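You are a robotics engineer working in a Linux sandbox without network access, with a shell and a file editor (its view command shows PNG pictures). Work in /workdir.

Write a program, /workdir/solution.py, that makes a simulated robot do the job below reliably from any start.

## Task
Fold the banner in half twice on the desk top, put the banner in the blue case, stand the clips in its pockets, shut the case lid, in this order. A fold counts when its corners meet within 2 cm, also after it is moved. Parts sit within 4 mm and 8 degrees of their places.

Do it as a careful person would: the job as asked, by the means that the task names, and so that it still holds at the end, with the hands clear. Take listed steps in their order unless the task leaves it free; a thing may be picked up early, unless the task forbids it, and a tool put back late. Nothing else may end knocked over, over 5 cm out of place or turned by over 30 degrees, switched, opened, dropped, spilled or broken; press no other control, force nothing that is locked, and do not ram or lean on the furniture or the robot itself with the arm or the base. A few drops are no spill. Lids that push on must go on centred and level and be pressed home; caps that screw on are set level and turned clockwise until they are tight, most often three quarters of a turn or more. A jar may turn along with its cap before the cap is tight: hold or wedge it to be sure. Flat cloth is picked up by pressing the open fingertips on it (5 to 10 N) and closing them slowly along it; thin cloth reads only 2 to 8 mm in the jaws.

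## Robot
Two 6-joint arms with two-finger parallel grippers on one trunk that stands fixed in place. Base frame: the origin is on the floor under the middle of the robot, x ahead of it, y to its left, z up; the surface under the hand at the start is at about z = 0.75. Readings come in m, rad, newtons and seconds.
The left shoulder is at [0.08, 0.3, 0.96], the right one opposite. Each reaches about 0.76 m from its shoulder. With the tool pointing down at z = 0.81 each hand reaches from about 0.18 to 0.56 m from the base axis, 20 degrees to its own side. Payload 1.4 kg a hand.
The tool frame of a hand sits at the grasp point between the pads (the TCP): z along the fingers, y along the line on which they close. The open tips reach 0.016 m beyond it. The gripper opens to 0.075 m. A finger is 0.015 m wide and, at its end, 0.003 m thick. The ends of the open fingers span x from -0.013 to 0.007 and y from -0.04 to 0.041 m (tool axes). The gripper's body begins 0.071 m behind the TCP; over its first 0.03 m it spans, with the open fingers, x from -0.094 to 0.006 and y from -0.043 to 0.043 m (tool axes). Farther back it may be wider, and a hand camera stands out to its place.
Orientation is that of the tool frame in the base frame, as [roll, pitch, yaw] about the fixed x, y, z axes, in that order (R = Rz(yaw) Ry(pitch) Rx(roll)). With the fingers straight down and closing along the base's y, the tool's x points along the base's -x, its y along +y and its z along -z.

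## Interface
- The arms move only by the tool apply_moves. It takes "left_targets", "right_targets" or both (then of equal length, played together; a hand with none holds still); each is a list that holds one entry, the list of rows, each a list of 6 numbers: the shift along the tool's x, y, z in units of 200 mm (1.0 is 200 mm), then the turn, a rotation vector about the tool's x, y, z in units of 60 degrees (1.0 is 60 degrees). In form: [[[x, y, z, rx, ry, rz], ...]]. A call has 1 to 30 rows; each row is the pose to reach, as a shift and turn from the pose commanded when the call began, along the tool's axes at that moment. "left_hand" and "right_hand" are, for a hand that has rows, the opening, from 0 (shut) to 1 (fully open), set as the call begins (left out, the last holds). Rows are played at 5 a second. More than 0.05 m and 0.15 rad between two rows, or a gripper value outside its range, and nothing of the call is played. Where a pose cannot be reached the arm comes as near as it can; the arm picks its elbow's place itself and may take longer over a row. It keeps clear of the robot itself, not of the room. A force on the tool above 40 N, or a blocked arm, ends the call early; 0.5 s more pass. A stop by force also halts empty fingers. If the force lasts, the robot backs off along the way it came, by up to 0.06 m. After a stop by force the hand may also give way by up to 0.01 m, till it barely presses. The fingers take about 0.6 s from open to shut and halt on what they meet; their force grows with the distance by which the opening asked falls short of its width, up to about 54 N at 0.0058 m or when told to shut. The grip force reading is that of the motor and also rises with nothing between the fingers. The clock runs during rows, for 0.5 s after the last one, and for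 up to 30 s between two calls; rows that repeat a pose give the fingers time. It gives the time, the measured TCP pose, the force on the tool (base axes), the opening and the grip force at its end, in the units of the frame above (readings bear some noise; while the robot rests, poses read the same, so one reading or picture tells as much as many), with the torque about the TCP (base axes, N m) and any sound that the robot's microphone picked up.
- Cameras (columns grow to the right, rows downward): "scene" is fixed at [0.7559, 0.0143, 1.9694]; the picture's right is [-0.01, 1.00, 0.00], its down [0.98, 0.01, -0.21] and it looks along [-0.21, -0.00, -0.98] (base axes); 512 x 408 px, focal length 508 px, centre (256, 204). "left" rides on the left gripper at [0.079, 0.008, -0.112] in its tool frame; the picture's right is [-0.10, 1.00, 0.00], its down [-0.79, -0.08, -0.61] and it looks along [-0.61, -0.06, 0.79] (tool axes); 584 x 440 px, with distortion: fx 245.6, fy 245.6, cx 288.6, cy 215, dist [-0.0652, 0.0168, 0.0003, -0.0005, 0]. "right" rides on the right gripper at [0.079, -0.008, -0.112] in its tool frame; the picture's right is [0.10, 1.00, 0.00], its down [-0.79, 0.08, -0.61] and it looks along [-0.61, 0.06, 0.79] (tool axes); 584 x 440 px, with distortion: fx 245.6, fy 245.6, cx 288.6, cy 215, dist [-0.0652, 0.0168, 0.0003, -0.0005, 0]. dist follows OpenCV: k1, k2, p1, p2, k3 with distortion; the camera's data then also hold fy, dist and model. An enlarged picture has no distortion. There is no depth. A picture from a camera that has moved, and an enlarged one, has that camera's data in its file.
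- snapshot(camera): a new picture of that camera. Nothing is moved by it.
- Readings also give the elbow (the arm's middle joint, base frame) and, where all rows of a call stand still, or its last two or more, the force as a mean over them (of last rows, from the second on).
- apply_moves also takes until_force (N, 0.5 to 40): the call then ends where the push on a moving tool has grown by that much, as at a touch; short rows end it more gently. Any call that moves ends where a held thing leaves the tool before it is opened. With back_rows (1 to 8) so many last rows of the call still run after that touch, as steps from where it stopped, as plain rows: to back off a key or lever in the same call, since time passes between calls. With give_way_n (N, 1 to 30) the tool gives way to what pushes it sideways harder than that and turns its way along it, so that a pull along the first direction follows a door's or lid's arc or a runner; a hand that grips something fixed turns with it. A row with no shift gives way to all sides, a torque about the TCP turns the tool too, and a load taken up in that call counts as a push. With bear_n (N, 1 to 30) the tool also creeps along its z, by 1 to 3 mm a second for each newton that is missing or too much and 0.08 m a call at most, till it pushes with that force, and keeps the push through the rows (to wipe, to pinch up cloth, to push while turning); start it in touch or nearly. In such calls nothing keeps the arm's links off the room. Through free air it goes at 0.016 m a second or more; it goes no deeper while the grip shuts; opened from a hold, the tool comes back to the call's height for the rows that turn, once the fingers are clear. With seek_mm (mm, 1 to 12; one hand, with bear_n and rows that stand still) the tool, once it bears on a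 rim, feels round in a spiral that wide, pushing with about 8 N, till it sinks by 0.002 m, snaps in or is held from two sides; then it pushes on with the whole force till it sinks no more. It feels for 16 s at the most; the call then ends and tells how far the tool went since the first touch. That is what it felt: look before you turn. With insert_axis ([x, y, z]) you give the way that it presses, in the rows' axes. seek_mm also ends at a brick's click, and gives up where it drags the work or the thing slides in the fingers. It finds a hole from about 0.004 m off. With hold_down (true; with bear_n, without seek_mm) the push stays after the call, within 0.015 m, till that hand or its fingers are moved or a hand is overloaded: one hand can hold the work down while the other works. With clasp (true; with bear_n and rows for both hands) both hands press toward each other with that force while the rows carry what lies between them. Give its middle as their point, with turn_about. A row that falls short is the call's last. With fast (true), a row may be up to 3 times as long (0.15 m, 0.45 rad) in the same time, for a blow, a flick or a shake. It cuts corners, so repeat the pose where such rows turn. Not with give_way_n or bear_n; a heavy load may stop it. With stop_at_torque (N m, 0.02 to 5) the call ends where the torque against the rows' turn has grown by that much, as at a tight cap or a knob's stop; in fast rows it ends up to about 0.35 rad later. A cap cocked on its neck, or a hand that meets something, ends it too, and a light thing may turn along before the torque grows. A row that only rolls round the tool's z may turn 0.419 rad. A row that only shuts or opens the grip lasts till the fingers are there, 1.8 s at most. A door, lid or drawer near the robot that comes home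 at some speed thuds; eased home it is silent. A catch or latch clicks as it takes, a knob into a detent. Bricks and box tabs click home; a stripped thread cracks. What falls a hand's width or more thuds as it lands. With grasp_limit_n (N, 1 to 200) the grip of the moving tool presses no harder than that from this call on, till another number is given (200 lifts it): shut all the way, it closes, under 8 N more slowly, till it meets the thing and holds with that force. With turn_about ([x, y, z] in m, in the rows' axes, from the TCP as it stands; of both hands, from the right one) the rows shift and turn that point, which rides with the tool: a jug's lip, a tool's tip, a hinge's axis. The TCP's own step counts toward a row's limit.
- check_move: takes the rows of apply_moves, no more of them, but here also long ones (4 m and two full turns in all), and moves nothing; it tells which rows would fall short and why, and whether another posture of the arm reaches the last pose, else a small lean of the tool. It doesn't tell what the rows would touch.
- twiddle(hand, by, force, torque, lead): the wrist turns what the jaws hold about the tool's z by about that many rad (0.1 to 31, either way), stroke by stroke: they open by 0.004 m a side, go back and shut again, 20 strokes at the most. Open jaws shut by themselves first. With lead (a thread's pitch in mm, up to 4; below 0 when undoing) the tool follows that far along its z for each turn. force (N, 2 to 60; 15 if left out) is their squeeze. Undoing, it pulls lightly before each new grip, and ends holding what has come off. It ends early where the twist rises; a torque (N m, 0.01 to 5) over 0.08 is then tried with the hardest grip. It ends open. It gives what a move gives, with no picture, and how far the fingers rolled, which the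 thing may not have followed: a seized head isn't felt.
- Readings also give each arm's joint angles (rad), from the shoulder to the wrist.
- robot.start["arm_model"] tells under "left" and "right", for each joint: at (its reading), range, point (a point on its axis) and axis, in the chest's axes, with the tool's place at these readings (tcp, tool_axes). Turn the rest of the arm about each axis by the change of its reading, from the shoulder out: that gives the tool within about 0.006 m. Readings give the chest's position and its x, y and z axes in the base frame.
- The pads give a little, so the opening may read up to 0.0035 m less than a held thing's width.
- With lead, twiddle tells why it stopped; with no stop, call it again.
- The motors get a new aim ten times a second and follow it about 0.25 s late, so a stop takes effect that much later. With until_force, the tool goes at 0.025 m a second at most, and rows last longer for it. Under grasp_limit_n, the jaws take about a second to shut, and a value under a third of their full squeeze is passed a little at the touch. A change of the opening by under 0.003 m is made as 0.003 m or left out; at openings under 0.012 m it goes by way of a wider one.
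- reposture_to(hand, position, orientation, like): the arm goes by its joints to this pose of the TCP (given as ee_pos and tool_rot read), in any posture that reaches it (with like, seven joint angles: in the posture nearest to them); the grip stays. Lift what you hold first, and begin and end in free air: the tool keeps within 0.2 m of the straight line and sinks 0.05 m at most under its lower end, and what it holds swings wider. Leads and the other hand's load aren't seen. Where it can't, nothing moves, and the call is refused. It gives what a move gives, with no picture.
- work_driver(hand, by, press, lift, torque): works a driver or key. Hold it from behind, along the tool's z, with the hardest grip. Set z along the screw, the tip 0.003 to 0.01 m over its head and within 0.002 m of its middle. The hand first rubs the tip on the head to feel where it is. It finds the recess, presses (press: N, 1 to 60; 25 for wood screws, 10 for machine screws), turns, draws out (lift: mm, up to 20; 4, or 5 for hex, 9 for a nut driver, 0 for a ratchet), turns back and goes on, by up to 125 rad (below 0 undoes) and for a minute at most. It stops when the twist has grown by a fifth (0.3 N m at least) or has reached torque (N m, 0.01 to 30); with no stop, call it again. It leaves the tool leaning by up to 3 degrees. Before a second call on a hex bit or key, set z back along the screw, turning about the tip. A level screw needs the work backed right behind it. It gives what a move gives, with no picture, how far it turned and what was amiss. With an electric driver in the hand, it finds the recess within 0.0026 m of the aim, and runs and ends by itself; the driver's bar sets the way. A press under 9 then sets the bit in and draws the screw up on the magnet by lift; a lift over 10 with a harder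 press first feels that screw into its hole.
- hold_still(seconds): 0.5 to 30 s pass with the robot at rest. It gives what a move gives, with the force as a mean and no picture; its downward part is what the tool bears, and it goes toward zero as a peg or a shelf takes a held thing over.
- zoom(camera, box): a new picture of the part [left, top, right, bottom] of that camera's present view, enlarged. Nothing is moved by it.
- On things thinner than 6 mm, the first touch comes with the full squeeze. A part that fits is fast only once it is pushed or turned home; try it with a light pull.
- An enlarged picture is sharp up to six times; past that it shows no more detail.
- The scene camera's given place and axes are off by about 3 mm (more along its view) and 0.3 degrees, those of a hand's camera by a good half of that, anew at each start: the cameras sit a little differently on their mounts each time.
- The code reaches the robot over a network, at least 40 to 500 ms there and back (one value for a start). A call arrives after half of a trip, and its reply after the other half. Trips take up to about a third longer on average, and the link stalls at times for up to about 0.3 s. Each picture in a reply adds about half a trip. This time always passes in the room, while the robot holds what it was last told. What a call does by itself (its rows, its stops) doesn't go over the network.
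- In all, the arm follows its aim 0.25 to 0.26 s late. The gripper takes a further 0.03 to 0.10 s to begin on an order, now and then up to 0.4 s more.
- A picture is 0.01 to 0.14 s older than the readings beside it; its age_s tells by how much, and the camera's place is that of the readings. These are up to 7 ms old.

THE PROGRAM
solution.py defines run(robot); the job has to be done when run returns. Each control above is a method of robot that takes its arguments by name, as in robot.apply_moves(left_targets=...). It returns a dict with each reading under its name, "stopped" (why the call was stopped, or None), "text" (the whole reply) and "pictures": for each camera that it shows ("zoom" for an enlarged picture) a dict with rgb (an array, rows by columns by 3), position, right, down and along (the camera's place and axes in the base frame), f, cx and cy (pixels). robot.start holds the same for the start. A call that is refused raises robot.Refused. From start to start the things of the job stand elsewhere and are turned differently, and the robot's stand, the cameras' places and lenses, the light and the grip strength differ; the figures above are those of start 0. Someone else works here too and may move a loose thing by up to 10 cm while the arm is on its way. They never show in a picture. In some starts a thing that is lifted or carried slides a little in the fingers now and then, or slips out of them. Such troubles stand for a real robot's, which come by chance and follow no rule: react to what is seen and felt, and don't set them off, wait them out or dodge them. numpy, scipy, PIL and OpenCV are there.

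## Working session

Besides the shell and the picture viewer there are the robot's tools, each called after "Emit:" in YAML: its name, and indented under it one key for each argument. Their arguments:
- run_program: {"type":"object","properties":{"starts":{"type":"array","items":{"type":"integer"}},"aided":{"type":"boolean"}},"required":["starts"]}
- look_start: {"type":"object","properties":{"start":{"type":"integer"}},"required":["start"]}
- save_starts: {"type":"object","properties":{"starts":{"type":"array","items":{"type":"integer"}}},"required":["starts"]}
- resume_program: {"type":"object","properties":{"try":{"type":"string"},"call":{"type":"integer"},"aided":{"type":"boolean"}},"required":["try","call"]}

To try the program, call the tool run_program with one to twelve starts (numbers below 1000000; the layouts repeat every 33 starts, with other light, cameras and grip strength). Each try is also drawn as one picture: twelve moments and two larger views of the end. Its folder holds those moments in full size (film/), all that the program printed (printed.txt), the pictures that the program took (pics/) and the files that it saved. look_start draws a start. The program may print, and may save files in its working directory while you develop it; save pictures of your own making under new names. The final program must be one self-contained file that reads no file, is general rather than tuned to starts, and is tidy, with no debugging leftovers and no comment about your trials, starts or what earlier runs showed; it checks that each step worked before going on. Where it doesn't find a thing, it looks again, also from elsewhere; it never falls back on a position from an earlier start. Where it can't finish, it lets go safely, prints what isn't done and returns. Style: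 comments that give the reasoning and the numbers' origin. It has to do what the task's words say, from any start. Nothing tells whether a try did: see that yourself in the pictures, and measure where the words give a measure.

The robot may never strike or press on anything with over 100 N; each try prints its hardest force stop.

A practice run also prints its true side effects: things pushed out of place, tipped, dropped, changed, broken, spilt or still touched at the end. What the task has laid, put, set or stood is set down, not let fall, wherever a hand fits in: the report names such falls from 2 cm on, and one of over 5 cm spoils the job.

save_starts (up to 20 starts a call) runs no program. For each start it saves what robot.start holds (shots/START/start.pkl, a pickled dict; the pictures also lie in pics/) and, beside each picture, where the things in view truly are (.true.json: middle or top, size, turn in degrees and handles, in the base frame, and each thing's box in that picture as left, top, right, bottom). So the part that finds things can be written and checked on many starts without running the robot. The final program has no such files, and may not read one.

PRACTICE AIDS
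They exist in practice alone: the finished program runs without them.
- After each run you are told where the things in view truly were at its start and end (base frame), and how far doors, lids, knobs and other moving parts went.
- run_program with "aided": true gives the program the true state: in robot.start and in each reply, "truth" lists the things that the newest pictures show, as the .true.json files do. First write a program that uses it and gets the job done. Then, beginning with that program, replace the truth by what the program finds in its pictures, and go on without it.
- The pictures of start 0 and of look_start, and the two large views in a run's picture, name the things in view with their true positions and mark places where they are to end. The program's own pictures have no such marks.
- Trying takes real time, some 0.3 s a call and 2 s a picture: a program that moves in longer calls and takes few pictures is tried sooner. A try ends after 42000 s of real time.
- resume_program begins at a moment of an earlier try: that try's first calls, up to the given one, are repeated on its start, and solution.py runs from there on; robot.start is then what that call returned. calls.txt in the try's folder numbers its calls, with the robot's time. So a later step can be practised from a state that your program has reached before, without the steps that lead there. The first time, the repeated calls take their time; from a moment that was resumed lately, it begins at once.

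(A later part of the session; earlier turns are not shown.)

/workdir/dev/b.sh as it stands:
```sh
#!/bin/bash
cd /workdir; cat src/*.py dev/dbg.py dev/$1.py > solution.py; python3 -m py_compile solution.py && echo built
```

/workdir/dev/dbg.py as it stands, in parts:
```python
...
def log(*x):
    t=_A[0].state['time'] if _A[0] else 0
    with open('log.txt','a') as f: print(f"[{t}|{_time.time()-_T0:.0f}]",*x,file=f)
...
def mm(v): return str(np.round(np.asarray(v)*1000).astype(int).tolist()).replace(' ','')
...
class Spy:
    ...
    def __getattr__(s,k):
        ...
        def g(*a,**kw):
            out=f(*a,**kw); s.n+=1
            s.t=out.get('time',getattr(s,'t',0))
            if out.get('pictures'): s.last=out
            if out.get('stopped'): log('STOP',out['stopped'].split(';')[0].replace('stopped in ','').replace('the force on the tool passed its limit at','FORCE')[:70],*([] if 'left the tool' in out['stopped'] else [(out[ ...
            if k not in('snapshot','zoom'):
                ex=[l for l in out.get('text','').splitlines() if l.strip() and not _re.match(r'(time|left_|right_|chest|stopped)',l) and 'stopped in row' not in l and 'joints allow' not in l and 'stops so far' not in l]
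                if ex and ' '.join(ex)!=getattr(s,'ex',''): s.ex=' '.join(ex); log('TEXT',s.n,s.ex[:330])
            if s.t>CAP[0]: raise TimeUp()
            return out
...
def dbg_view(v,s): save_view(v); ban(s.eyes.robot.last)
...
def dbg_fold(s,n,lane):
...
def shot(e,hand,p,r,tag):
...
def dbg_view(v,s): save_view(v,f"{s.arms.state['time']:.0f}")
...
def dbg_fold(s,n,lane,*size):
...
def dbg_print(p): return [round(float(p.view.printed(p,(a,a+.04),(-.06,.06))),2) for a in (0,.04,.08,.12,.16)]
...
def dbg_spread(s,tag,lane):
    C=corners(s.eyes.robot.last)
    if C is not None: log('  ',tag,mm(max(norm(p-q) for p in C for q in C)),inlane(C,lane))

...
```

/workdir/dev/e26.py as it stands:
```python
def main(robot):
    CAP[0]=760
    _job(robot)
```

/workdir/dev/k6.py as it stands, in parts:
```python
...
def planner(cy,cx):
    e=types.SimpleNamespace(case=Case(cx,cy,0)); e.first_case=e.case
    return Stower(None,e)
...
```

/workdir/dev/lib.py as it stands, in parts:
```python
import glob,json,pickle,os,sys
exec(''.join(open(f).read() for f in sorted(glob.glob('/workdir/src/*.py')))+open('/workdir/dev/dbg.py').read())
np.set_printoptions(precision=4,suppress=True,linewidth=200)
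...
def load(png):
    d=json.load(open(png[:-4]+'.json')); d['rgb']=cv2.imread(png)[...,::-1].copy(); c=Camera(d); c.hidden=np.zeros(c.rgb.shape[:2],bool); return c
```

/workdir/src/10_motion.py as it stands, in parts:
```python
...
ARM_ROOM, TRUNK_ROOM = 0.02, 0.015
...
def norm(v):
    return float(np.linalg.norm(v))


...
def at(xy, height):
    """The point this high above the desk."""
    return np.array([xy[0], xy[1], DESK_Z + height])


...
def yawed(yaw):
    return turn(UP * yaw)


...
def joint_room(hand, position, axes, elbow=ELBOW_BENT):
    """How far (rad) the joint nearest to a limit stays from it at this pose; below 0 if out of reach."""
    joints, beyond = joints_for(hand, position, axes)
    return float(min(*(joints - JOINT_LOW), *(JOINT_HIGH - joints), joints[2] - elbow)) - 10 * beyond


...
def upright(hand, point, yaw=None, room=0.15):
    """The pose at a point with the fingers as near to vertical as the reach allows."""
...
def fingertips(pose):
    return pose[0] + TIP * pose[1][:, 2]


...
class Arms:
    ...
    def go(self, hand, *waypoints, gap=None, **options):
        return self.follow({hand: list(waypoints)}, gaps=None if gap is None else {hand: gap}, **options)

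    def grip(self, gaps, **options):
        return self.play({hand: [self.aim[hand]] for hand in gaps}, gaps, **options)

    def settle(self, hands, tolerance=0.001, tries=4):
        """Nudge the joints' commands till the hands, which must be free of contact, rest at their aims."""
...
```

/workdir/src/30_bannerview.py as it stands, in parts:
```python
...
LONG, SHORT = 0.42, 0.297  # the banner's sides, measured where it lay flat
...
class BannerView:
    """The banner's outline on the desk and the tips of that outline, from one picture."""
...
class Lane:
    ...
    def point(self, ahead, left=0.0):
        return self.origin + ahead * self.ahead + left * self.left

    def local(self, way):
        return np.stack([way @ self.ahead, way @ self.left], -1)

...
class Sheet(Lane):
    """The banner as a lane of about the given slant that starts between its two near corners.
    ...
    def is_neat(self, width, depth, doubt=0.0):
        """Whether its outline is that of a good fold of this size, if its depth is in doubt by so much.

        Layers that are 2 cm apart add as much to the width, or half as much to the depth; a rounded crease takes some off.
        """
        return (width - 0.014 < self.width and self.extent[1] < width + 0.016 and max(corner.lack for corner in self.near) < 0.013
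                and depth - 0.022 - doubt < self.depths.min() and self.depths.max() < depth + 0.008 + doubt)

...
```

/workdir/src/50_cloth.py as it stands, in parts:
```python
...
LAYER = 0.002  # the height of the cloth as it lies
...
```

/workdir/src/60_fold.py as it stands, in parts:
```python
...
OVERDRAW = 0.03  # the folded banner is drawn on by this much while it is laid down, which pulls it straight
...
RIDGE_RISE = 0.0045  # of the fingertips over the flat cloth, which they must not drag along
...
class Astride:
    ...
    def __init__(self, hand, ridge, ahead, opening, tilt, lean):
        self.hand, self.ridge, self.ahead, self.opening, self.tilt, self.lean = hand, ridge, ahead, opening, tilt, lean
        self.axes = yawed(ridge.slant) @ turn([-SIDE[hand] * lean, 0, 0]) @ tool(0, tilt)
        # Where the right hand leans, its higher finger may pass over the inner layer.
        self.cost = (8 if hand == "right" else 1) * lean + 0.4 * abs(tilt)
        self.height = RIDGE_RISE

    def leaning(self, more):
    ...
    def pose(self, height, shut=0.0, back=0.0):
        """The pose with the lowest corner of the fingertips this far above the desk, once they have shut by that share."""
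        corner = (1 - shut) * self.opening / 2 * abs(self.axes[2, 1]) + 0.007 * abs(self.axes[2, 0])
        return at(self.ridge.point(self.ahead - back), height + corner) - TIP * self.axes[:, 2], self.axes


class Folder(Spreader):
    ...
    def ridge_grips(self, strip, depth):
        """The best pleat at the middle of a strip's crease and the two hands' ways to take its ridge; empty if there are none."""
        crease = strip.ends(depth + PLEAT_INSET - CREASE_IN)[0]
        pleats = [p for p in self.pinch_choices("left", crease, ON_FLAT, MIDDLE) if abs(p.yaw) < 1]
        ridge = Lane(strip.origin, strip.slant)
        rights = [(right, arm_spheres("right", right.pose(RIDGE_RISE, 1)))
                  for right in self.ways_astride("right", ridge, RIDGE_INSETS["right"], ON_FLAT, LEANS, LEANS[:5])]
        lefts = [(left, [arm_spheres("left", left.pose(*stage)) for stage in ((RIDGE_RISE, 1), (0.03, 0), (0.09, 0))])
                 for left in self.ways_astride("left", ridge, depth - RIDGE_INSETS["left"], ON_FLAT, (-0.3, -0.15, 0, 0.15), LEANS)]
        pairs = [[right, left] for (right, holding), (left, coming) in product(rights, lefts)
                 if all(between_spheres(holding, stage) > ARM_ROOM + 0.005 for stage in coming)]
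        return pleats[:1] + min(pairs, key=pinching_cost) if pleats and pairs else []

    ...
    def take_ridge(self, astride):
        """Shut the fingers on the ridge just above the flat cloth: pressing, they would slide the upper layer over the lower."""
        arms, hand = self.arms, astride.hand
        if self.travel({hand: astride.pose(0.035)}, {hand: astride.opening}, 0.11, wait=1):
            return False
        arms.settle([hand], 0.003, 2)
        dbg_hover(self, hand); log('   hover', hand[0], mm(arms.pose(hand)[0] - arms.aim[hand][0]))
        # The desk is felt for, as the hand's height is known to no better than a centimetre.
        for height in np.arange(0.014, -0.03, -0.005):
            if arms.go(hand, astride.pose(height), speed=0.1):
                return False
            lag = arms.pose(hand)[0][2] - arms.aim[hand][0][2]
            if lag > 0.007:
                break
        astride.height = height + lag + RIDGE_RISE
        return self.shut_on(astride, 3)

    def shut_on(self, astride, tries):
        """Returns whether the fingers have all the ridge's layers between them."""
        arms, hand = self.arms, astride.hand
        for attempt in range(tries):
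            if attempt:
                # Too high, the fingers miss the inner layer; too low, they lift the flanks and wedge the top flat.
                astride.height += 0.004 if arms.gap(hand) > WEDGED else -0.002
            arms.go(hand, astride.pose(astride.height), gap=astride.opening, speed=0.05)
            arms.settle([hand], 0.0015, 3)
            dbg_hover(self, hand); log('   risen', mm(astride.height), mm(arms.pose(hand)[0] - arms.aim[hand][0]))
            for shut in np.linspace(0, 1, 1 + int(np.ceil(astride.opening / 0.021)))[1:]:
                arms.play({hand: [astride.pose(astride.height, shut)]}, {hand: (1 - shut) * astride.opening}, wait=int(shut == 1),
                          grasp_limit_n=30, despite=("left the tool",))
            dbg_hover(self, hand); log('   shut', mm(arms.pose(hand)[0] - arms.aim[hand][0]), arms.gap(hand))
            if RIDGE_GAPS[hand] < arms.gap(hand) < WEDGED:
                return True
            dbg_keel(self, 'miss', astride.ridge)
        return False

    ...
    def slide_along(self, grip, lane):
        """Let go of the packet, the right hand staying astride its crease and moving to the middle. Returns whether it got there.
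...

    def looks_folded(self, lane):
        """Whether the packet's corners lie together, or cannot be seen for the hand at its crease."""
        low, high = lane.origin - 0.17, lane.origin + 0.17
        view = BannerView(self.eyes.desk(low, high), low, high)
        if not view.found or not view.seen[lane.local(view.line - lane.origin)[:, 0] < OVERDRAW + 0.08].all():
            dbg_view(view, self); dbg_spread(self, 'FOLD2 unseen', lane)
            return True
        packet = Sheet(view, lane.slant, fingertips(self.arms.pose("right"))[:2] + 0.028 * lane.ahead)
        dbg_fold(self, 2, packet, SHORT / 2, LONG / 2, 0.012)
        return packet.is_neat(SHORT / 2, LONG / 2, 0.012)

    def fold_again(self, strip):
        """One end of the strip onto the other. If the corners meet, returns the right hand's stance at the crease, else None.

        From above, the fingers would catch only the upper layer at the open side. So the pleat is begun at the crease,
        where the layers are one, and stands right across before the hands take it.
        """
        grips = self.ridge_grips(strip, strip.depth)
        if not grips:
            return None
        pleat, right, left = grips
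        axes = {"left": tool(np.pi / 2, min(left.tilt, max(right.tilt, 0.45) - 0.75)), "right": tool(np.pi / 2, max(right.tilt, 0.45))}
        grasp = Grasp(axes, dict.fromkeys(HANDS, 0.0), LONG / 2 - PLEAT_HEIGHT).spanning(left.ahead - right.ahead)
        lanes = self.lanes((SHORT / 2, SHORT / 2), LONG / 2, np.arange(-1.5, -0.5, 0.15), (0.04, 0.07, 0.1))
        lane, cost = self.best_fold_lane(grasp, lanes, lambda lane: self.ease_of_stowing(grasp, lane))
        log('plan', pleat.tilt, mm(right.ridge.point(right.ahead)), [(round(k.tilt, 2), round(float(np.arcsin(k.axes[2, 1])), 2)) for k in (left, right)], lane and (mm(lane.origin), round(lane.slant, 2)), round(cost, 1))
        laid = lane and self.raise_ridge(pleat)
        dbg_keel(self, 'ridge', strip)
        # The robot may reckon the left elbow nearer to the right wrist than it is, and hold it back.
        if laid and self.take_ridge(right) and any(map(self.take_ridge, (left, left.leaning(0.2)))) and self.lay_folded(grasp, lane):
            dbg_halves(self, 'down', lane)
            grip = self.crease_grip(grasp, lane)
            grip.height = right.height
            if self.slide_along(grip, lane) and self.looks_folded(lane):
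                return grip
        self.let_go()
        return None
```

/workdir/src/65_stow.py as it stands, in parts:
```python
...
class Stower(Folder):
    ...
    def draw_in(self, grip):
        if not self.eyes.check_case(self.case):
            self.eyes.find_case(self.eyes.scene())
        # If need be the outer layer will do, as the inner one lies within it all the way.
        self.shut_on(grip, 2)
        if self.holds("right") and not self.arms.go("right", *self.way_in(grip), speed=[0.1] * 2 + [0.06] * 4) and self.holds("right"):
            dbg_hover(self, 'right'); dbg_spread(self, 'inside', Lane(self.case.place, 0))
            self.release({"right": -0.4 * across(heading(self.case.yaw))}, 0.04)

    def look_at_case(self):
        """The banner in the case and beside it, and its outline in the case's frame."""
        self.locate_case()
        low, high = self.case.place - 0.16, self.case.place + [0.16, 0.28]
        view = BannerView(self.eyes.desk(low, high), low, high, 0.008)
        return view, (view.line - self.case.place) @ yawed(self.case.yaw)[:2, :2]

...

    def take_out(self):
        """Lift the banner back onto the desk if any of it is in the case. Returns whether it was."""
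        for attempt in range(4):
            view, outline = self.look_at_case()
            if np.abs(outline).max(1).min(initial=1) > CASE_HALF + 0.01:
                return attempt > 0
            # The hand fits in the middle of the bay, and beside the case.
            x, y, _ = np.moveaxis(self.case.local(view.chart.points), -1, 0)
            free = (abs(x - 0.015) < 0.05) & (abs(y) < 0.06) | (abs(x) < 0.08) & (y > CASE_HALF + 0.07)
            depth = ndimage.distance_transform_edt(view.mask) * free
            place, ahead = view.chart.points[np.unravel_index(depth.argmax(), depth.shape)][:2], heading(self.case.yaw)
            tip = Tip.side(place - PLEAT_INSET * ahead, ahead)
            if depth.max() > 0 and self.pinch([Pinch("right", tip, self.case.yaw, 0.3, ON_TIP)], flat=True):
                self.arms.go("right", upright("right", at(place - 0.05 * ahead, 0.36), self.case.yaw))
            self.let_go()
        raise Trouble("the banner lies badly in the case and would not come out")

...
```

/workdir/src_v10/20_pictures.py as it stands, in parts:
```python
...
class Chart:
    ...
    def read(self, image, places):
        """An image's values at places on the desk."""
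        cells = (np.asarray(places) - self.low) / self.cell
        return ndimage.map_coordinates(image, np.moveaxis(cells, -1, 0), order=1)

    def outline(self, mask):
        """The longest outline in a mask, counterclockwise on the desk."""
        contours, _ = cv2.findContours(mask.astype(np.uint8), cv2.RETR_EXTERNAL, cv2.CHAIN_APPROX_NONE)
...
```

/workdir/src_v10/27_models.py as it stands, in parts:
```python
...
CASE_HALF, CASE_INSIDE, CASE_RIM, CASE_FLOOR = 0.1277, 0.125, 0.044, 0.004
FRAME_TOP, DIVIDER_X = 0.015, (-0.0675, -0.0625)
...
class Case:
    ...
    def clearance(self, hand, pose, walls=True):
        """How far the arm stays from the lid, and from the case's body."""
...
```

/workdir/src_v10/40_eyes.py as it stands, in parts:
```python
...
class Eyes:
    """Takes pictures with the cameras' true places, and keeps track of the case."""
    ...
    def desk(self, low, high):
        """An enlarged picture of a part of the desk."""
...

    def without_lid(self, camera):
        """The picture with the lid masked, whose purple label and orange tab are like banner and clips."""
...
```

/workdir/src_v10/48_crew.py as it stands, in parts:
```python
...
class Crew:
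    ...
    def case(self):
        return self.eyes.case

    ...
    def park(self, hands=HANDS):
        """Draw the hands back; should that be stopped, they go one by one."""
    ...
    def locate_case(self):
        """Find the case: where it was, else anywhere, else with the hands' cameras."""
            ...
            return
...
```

View /workdir/v/a.png

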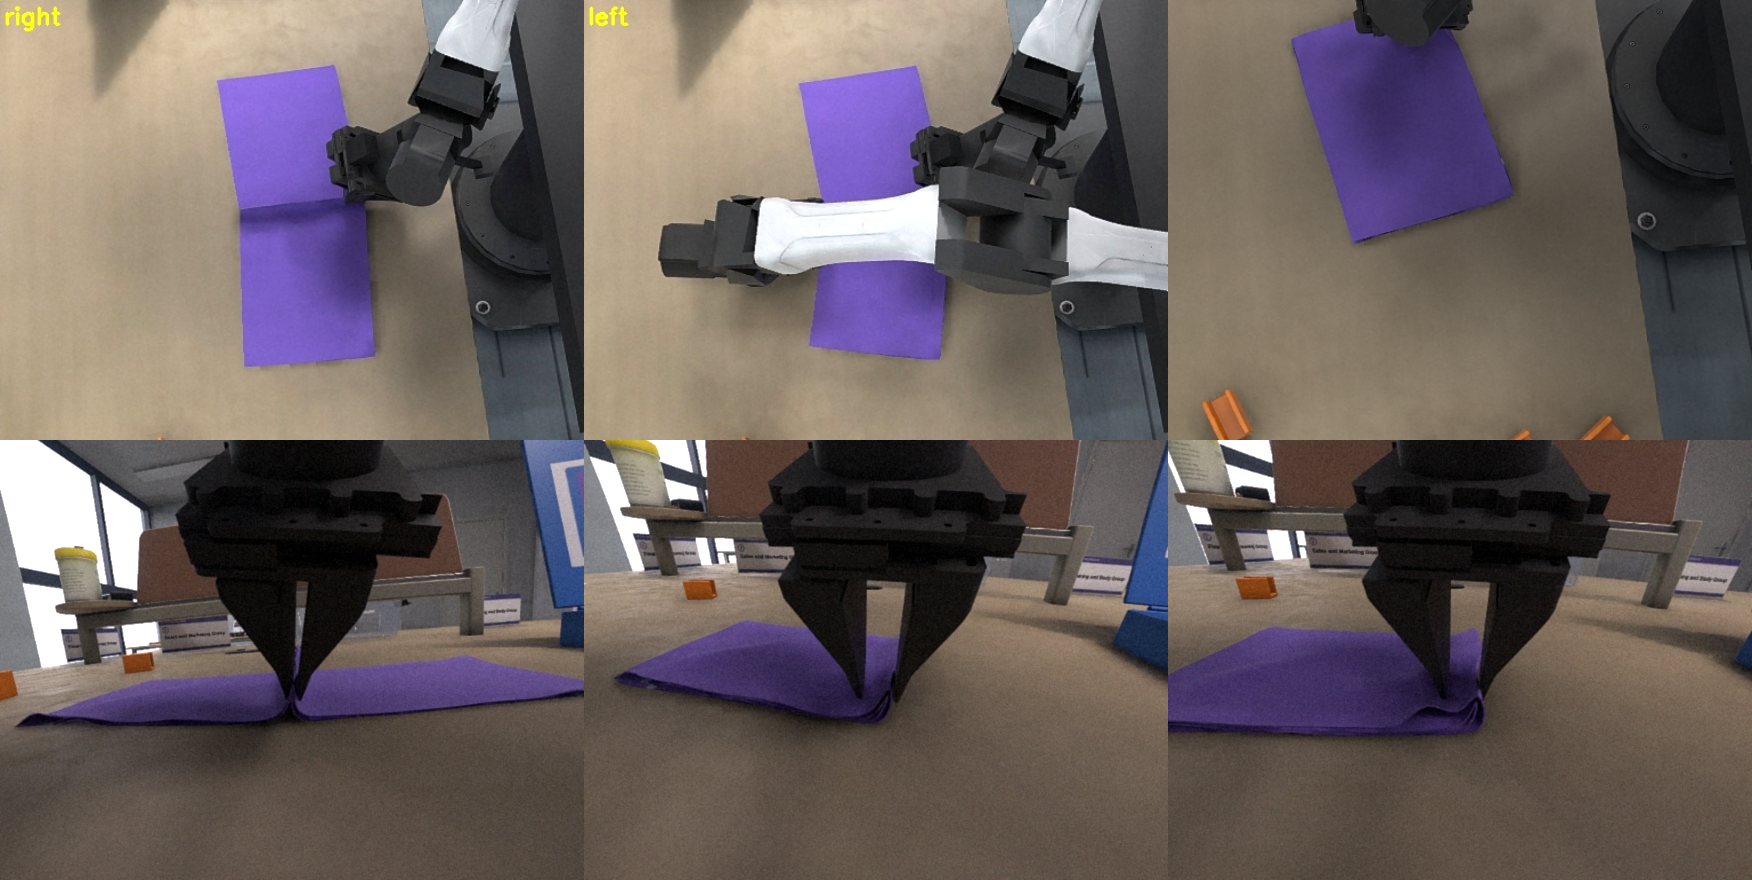

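```bash
cd /workdir && python3 - <<'P'
s=open('src/60_fold.py').read()
def rep(a,b):
    global s
    assert s.count(a)==1,a
    s=s.replace(a,b)
rep("        self.height = RIDGE_RISE\n","        self.floor, self.height = 0.0, RIDGE_RISE  # of the flat cloth as this hand feels it, and of the fingertips\n")
rep('''        astride.height = height + lag + RIDGE_RISE
''','''        astride.floor, astride.height = height + lag, height + lag + RIDGE_RISE
''')
rep('''                          grasp_limit_n=30, despite=("left the tool",))
            dbg_hover''','''                          grasp_limit_n=30, despite=("left the tool",))
                if shut < 1:
                    arms.settle([hand], 0.0025, 2)
            dbg_hover''')
rep("> ARM_ROOM + 0.005 for stage in coming","> ARM_ROOM for stage in coming")
a=s.index('    def looks_folded'); b=s.index('    def fold_again')
s=s[:a]+'''    def check_packet(self, grip, lane):
        """Returns whether the packet's corners lie together, if they show, with the hand at the true middle of its crease.

        Taken off its middle, the packet would trail askew.
        """
        low, high, hand = lane.origin - 0.17, lane.origin + 0.17, fingertips(self.arms.pose("right"))[:2]
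        view = BannerView(self.eyes.desk(low, high), low, high)
        if not view.found or not view.seen[lane.local(view.line - lane.origin)[:, 0] < OVERDRAW + 0.08].all():
            dbg_view(view, self); dbg_spread(self, 'FOLD2 unseen', lane)
            return True
        packet = Sheet(view, lane.slant, hand + 0.028 * lane.ahead)
        dbg_fold(self, 2, packet, SHORT / 2, LONG / 2, 0.012); log('   aside', mm(packet.local(hand - packet.origin)), dbg_print(packet))
        grip.ahead -= np.clip(packet.local(hand - packet.origin)[1], -0.04, 0.04)
        return packet.is_neat(SHORT / 2, LONG / 2, 0.012) and not self.arms.go("right", grip.pose(grip.height), speed=0.04)

'''+s[b:]
rep('''            grip.height = right.height
            if self.slide_along(grip, lane) and self.looks_folded(lane):
''','''            grip.height = right.floor + RIDGE_RISE + LAYER / 2
            if self.slide_along(grip, lane) and self.check_packet(grip, lane):
''')
open('src/60_fold.py','w').write(s)
s=open('src/65_stow.py').read()
rep('''        # If need be the outer layer will do, as the inner one lies within it all the way.
''','''        grip.height -= 0.003
        # If need be the outer layer will do, as the inner one lies within it all the way.
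''')
a=s.index('    def look_at_case'); b=s.index('    def take_out')
s=s[:a]+'''    def look_at_case(self, *heights):
        """The banner in the case and beside it as if it lay at each of these heights, with its outline in the case's frame."""
        self.park()
        self.locate_case()
        low, high = self.case.place - 0.16, self.case.place + [0.16, 0.28]
        camera = self.eyes.desk(low, high)
        views = [BannerView(camera, low, high, height) for height in heights]
        return [(view, (view.line - self.case.place) @ yawed(self.case.yaw)[:2, :2]) for view in views]

    def is_stowed(self):
        """Whether the banner lies within the rim and clear of the pockets, with its layers still on one another."""
        (view, outline), (_, at_rim) = self.look_at_case(CASE_FLOOR + LAYER, CASE_RIM)
        dbg_view(view, self)
        if not view.found:
            return False
        width, length = sorted(cv2.minAreaRect(outline.astype(np.float32))[1])
        log('STOWED x', mm([outline[:, 0].min(), outline[:, 0].max()]), 'y', mm([outline[:, 1].min(), outline[:, 1].max()]), 'rim', mm(np.abs(at_rim).max(0)), 'size', mm([width, length]))
        dbg_fold(self, 3, Sheet(view, self.case.yaw - np.pi / 2)); dbg_stowed(self)
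        return (outline[:, 0].min() > DIVIDER_X[0] - 0.006 and np.abs(at_rim).max() < CASE_HALF + 0.004
                and abs(width - SHORT / 2) < 0.025 and -0.05 < length - LONG / 2 < 0.025)

'''+s[b:]
rep("            view, outline = self.look_at_case()\n","            [(view, outline)] = self.look_at_case(CASE_FLOOR + LAYER)\n")
rep('''                self.arms.go("right", upright("right", at(place - 0.05 * ahead, 0.36), self.case.yaw))
''','''                # High enough for the banner to hang clear of the walls, should it fall open.
                self.arms.go("right", *(upright("right", at(place + [-0.05, aside], 0.45), self.case.yaw) for aside in (0, 0.3)))
''')
open('src/65_stow.py','w').write(s)
open('dev/dbg.py','a').write('''
def dbg_stowed(s):
    c=s.case; shot(s.eyes,'scene',c.point([-.03,.085,.006]),.05,'stowed')
''')
P
python3 dev/k10.py | cut -c1-150; dev/v.sh e25 "CAP[0]=260" ""; CLOTH=1 timeout 500 python3 dev/mock.py 7 3 | grep -v "floor\|MOCK low" | sed -n 42,62p | cut -c1-150
cat > dev/k13.py <<'P'
exec(open('dev/k6.py').read().split("if __name__")[0])
cam=load('runs/045_start7/pics/347_zoom.png'); s=planner(-.315,.43)
e=Eyes.__new__(Eyes); e.case=s.case; cam=e.without_lid(cam)
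low,high=s.case.place-.16,s.case.place+[.16,.28]
for h in (.006,.044):
    v=BannerView(cam,low,high,h); o=v.line-s.case.place; print(mm(o.min(0)),mm(o.max(0)),mm(cv2.minAreaRect(o.astype(np.float32))[1]))
for cy,cx in [(-.515,.435),(-.465,.485),(-.315,.435),(-.265,.385),(-.115,.435)]:
    s=planner(cy,cx)
    for dx in (-.035,.065):
        P=[upright('right',at(s.case.place+[dx-.05,a],.45),0.) for a in (0,.3)]
        print(cy,cx,[(round(joint_room('right',*p),2),round(s.case.clearance('right',p),2),round(float(np.arccos(-p[1][2,2])),2)) for p in P])
P
python3 dev/k13.py
```

```text
-0.515 0.435 strip [350,-32] 1.9 P 0.3 R 0.75/0.00 L 0.00/0.75 | lane [369,160] -1.2 1.8 grip 0.45/0.00 turn [-8. 21. -0.] room 1.07 0.074 way 0.56 0.
-0.465 0.485 strip [345,18] 1.5 P 0.15 R 0.60/0.00 L -0.15/0.60 | lane [424,232] -1.5 2.0 grip 0.45/0.00 turn [-1. 20.  0.] room 1.04 0.062 way 0.53 0
-0.315 0.435 strip [350,138] 0.9 P 0 R 0.75/0.00 L -0.15/0.45 | lane [404,262] -1.5 1.4 grip 0.45/0.00 turn [-1. 17.  0.] room 0.96 0.042 way 0.9 0.07
-0.265 0.385 strip [350,158] 0.9 P 0 R 0.75/0.00 L -0.15/0.60 | lane [404,252] -1.5 1.2 grip 0.45/0.00 turn [-1. 17.  0.] room 1.01 0.042 way 0.83 0.0
-0.265 0.485 strip [345,158] 0.9 P 0 R 0.75/0.00 L -0.15/0.45 | lane [424,252] -1.5 1.8 grip 0.45/0.00 turn [-2. 23.  0.] room 0.94 0.062 way 0.65 0.0
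-0.215 0.435 strip [350,178] 1.2 P 0 R 0.75/0.00 L 0.00/0.75 | lane [404,272] -1.5 1.4 grip 0.45/0.00 turn [-2. 23.  0.] room 0.9 0.042 way 0.85 0.074
-0.215 0.485 strip [345,178] 1.1 P 0 R 0.75/0.00 L -0.15/0.45 | lane [424,272] -1.5 1.6 grip 0.45/0.00 turn [-1. 17.  0.] room 0.83 0.062 way 0.56 0.0
-0.165 0.385 strip [350,198] 2.1 P 0 R 0.75/0.00 L 0.00/0.75 | lane [404,262] -1.5 1.2 grip 0.45/0.00 turn [-2. 23.  0.] room 0.96 0.042 way 0.77 0.07
-0.115 0.435 strip [350,248] 3.1 P 0 R 0.75/0.30 L -0.15/0.30 | lane [369,350] -1.2 1.6 grip 0.60/0.00 turn [-3.  8. -0.] room 0.69 0.064 way 0.59 0.0
built
[138.7|14]   keel left [[0,-209,4],[0,-209,4],[0,211,4],[0,211,4]] [0.003, 0.003]
[148.8|14]    still [[140,-459,-225],[140,-459,-225],[140,-39,-225],[140,-39,-225]] span 119
[162.0|14]    down [[164,-133,-10],[164,-133,-10],[-246,-41,-10],[-246,-41,-10]] span 118
[171.8|15]    opened 0 [[0,-74,4],[0,-74,4],[0,-74,4],[0,-74,4]]
[174.7|15] sheet [403,300] -1.35 w 149 d [216,216,215,216,216] ext [191,149] corners [('3', 89), ('2', 90)] A 0.023
[174.7|15] FOLD2 true 0 True [[0,-75,4],[0,-75,4],[0,-75,4],[0,-75,4]]
[174.7|15] checkpoint fold2_134 134
[174.7|15]    aside [188,-4] [0.0, 0.0, 0.0, 0.0, 0.0]
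[175.8|15] case [435,-315] [ -0. 105.] 1.0
[177.8|15]    risen -23 [0,0,-1]
[179.1|15]    shut [0,0,-1] 0.003
[189.5|16]    inside 0 [[-44,-100,4],[-44,-100,4],[-44,-100,4],[-44,-100,4]]
[194.9|16] case [435,-315] [ -0. 105.] 0.92
[194.9|16] STOWED x [-45,107] y [-99,103] rim [104,124] size [152,202]
[194.9|16] sheet [466,-213] -1.57 w 150 d [201,201,202,200,201] ext [202,152] corners [('1', 90), ('1', 90)] A 0.03
[194.9|16] FOLD3 true 0 () [[202,-75,4],[202,-75,4],[202,-75,4],[202,-75,4]]
[194.9|16] checkpoint fold3_150 150
[194.9|17]   ban stowed [[391,-415,4],[391,-415,4],[391,-415,4],[391,-415,4]] 0 -750 [0,0,0,0]
[194.9|17] STOW RESULT True
[-38,-104] [129,111] [148,216]
[-36,-75] [125,132] [143,209]
-0.515 0.435 [(0.19, 0.29, 0.76), (0.17, 0.33, 0.76)]
-0.515 0.435 [(0.18, 0.2, 0.88), (0.2, 0.25, 0.8)]
-0.465 0.485 [(0.16, 0.29, 0.76), (0.17, 0.33, 0.76)]
-0.465 0.485 [(0.22, 0.2, 0.96), (0.15, 0.25, 0.92)]
-0.315 0.435 [(0.15, 0.3, 0.76), (0.16, 0.32, 0.76)]
-0.315 0.435 [(0.21, 0.21, 0.8), (0.19, 0.24, 0.96)]
-0.265 0.385 [(0.16, 0.3, 0.8), (0.19, 0.31, 0.76)]
-0.265 0.385 [(0.17, 0.21, 0.76), (0.16, 0.24, 0.92)]
-0.115 0.435 [(0.19, 0.29, 0.76), (0.18, 0.29, 1.12)]
-0.115 0.435 [(0.26, 0.2, 0.88), (0.18, 0.22, 1.32)]
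```

```bash
cd /workdir && python3 - <<'P'
s=open('dev/dbg.py').read()
s=s.replace("            if out.get('pictures'): s.last=out\n","""            if out.get('pictures'): s.last=out
            for t in out.get('truth') or []:
                if t['name']=='blue case':
                    c=np.array([*t['centre'][:2],t['yaw']*.002]); o=vars(s).setdefault('c0',c)
                    if norm(c-o)>.004: s.c0=c; log('CASE MOVED',mm(c[:2]-o[:2]),round((c[2]-o[2])/.002))
""")
open('dev/dbg.py','w').write(s)
P
sed -i 's/CAP\[0\]=760/CAP[0]=800/' dev/e26.py; grep -n "_job" dev/dbg.py | head -3; dev/b.sh e26; timeout 550 python3 dev/mock.py 13 2>&1 | grep -v "floor\|MOCK low" | tail -8 | cut -c1-150; cp -r src src_v11
```

```text
1:_job=run
built
[577.2|41] tab [-24,24] 279
[577.2|41] case [435,-115] [ -0.1 105. ] 0.22
[577.2|41] case [435,-115] [ -0.1 105. ] 0.22
[577.2|42] case [435,-115] [ -0.1 105. ] 0.22
[583.0|43] case [439,-115] [ -0.2 105. ] 0.14
[587.8|44] case [375,-115] [-0.  88.9] 0.3
[592.6|44] case [375,-115] [-0.  88.9] 0.3
[597.8|45] case [417,-115] [ -0.  119.5] 0.2
```

```bash
cd /workdir && grep -v "floor\|MOCK low" /tmp/mock/13/log.txt | cut -c1-150 | tail -50 | head -44; cat src/80_lid.py
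```

```text
[503.7|34]     true [-1,-1,-15] -90 0 [] F [0, 0, 0]
[503.7|34]   seated 0.03 [-0.7 -0.8] 0 0.8
[507.2|34] case [435,-115] [ -0. 105.] 1.0
[507.2|35]   seated 0.03 [-0.4 -1.1] 1 0.77
[507.2|35]   seated -0.03 [-1.1 -1.2] 0 0.75
[507.2|35]   seated -0.09 [-1.8 -0.7] 0 0.7
[507.2|35] clips at case [0.03, -0.03, -0.09] []
[507.2|35] clips [('[567,670]', 36, np.float64(1.0))]
[510.5|35] sight l [-1,0] 36 foot 0 1.0
[513.3|35] pick l [566,670] yaw 36 tilt 0.6 twist 0.0 off [0,0,4]
[514.2|35] gap 0.024
[520.0|35] put l [310,95] off [2,0,-3] [0, 0, 0]
[529.0|35] sight r [2,0] 101 foot 0 1.0
[531.6|35] pick r [312,95] yaw 101 tilt 0 twist 3.1 off [0,0,3]
[532.5|35] gap 0.024
[534.8|36]   case from hand [0,0,0] [ 0. -0.  0.] 0.96
[534.8|36]   seat [-2.7  0.1 35.2] [ 0.1  0.5 -0.1] 1.0 off [0,3,53]
[534.8|36]     true [0,3,38] -90 0 [] F [0, 0, 0]
[538.3|37]   case from hand [0,0,0] [-0.   0.   0.1] 0.93
[538.3|37]   seat [-2.8  0.1 35.1] [ 0.3 -0.   0. ] 1.0 off [-4,6,24]
[538.3|37]     true [-4,6,9] -91 0 [] F [0, 0, 0]
[548.2|37]   in [-1,-1,-6] [0, 0, 0]
[550.6|37]   case from hand [0,3,-1] [-1.2  0.1  0.1] 0.91
[550.6|37]     true [-1,-1,-15] -90 0 [] F [0, 0, 0]
[550.6|37]   seated 0.09 [-0.5  0.5] 0 0.78
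[554.1|38] case [435,-115] [ -0. 105.] 1.0
[554.1|38]   seated 0.09 [-0.4 -1. ] -1 0.77
[554.1|38]   seated 0.03 [-0.4 -1.2] 1 0.77
[554.1|38]   seated -0.03 [-1.1 -1.3] 0 0.75
[554.1|38]   seated -0.09 [-1.8 -0.7] 0 0.7
[554.1|38] clips at case [0.09, 0.03, -0.03, -0.09] []
[554.1|38] checkpoint clips 402
[554.1|39] case [435,-115] [ -0. 105.] 1.0
[557.8|39] tab [-24,25] 280
[560.4|40] tab [-25,25] 280
[561.7|40] MOCK near lid right 0.003 [ 0.615 -0.115  1.071]
[561.7|40] MOCK near lid right -0.007 [ 0.624 -0.115  1.065]
[561.7|40] MOCK near lid right -0.012 [ 0.632 -0.115  1.06 ]
[561.7|40] MOCK near lid right -0.012 [ 0.632 -0.115  1.06 ]
[563.2|40] lid at tab shift [0,0,0] err [1,0,1] gap 0.075 [0, 0, 0] []
[572.7|40] lid down shift [0,0,0] err [-1,-1,0] gap 0.06 [0, 0, 0] []
[577.2|40] tab [-24,24] 279
[577.2|41] tab [-24,24] 279
[577.2|41] case [435,-115] [ -0.1 105. ] 0.22
# ---------------------------------------------------------------------------------------------
# The lid
# ---------------------------------------------------------------------------------------------

TAB_GRIP = 0.273  # from the hinge; the fingertips, 12 mm past this, then miss the lid's edge as the tab swings round
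MOST_PRESS = 36  # newtons, just under the arm's own force stop


class LidHand(Crew):
    """Takes the tab by its sides, so that it can pivot between the pads, and eases the lid down."""

    def on_tab(self, angle, shift, back=0.0):
        """The right hand's pose with the ends of its pads on the tab, drawn back along the fingers by so much."""
        tab = Case(*self.case.place, self.case.yaw, angle).on_lid(TAB_GRIP) + shift
        for tilt in np.arange(0.7 * min(angle, 1.0), 1.5, 0.02):
            axes = tool(self.case.yaw, tilt)
            point = tab - axes @ [-0.003, 0, 0.004]
            if joint_room("right", point, axes) > 0.12:
                break
        return point - back * axes[:, 2], axes

    def tab_in(self, camera, angle):
        """The shift from its expected place at which a picture shows the tab's end, with the lid at this angle; or None."""
        case, near = Case(*self.case.place, self.case.yaw, angle), np.zeros(camera.rgb.shape[:2], np.uint8)
        corners = product((LID_LENGTH - 0.015, TAB_END + 0.03), (-2 * TAB_HALF, 2 * TAB_HALF))
        fill_hull(near, camera.pixels([case.on_lid(*corner) for corner in corners]))
        red, blue, _ = tints(camera.rgb)
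        # Red over blue measures under 0.4 on the desk and, as it shines, 0.7 to 1.7 on the tab, which fills a sixth of this patch.
        near = (near > 0) & ~camera.hidden
        least = max(0.5, 0.7 * np.percentile(np.append((red - blue)[near], 0), 92))
        orange = cv2.morphologyEx((near & (red - blue > least)).astype(np.uint8), cv2.MORPH_OPEN, disc(1))
        if orange.sum() < 50:
            return None
        hinge = case.on_lid(0)
        radial, sideways, normal = (case.on_lid(*step) - hinge for step in np.eye(3))
        rays = camera.rays(np.argwhere(orange)[:, ::-1])
        points = camera.position - hinge + rays * ((hinge - camera.position) @ normal / (rays @ normal))[:, None]
        sides, end = np.percentile(points @ sideways, [1, 99]), np.percentile(points @ radial, 98)
        log('tab', mm(sides), mm(end))
        return sides.mean() * sideways + (end - TAB_END) * radial if abs(np.ptp(sides) - 2 * TAB_HALF) < 0.012 else None

    def take_tab(self):
        """The open fingers leave 7 mm on each side of the tab, so the hand comes to rest and looks twice on its way in.

        Returns the tab's shift if the fingers have it, else None.
        """
        arms, lid, shift = self.arms, self.case.lid, np.zeros(3)
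        self.travel({"right": self.on_tab(lid, shift, 0.07)}, {"right": FULL_GAP}, wait=3)
        for back in (0.035, 0.03):
            shift = self.tab_in(self.eyes.from_hand("right"), lid)
            if shift is None:
                return None
            arms.go("right", self.on_tab(lid, shift, back), speed=0.08, wait=1)
            arms.settle(["right"], 0.0015, 3)
        stopped = arms.go("right", self.on_tab(lid, shift), speed=0.05, wait=1)
        dbg_lid(self, 'at tab', shift)
        if not stopped and norm(arms.pose("right")[0] - arms.aim["right"][0]) < 0.009:
            arms.grip({"right": 0.0}, grasp_limit_n=25)
        return shift if TAB_HALF < arms.gap("right") < 2 * TAB_HALF + 0.006 else None

    def lower(self):
        arms, shift = self.arms, self.take_tab()
        if shift is not None:
            path = [self.on_tab(share * self.case.lid + 0.04, share * shift) for share in np.linspace(1, 0, 19)[1:]]
            arms.go("right", *path, speed=[0.13] * 16 + [0.08] * 2)
            dbg_lid(self, 'down', shift)
        arms.grip({"right": FULL_GAP})
        point, axes = arms.aim["right"]
        arms.go("right", within_reach("right", (point - 0.05 * axes[:, 2], axes)), speed=0.12)

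    def press(self, shift):
        """Press the lid home, within the case's outline so that the case doesn't tip. Returns whether it is home."""
        arms, clicks = self.arms, self.arms.clicks
        spot, axes = self.case.point([0.015 - CASE_HALF, 0, HINGE[2] + 0.002 + TIP]) + shift, tool(self.case.yaw)
        self.travel({"right": (spot + UP * 0.04, axes)}, {"right": 0.0}, wait=2)
        for depth in np.arange(0, 0.1, 0.008):
            stopped = arms.go("right", (spot - UP * depth, axes), speed=0.03)
            log('lid press', mm(depth), mm(arms.pose("right")[0] - spot), arms.state['right_force'], arms.clicks)
            if stopped or arms.clicks > clicks or arms.state["right_force"][2] > MOST_PRESS - 5:
                break
        # Resting on its catch, the lid's edge stands 12 mm higher than when it is home.
        home = arms.clicks > clicks or arms.pose("right")[0][2] < spot[2] + 0.003
        arms.go("right", (spot + UP * 0.05, axes), speed=0.1)
        return home

    def lid_down(self):
        """The tab's shift if the lid is down, which it shows by lying before the case; else None."""
        self.park()
        shift = self.tab_in(self.eyes.scene(self.case.point(box_corners([-0.2, -0.15, 0], [0.15, 0.15, 0.05]))), 0.0)
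        # With the lid up, the clips show next to that place.
        return shift if shift is not None and norm(shift) < 0.02 else None

    def shut_lid(self):
        for _ in range(5):
            clicks, shift = self.arms.clicks, self.lid_down()
            if shift is None:
                guesses = [Case(*self.case.place, self.case.yaw, np.radians(angle)) for angle in (85, 95, 105)]
                if not self.eyes.check_case(*guesses):
                    self.locate_case()
                self.lower()
                shift = self.lid_down()
            if shift is not None:
                self.case.lid = 0.0
                if (self.arms.clicks > clicks or self.press(shift)) and self.lid_down() is not None:
                    return
        raise Trouble("the lid would not shut")
```

```bash
cd /workdir && ls && wc -l solution.py src/*.py && grep -n "CAP" solution.py | head -20 && tail -40 dev/e26.py
```

```text
__pycache__
dev
old
pics
runs
shots
solution.py
src
src_v1
src_v10
src_v11
src_v2
src_v3
src_v4
src_v5
src_v6
src_v7
src_v8
src_v9
start0
v
  2855 solution.py
   398 src/10_motion.py
   109 src/20_pictures.py
   132 src/25_fitting.py
    72 src/27_models.py
   174 src/30_bannerview.py
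    62 src/35_clipview.py
   170 src/40_eyes.py
    91 src/45_calibration.py
    98 src/48_crew.py
   302 src/50_cloth.py
   256 src/55_spread.py
   232 src/60_fold.py
    92 src/65_stow.py
   266 src/70_clips.py
   106 src/80_lid.py
    31 src/90_run.py
  5446 total
2632:CAP=[400]
2651:            if s.t>CAP[0]: raise TimeUp()
2854:    CAP[0]=800
def main(robot):
    CAP[0]=800
    _job(robot)
```

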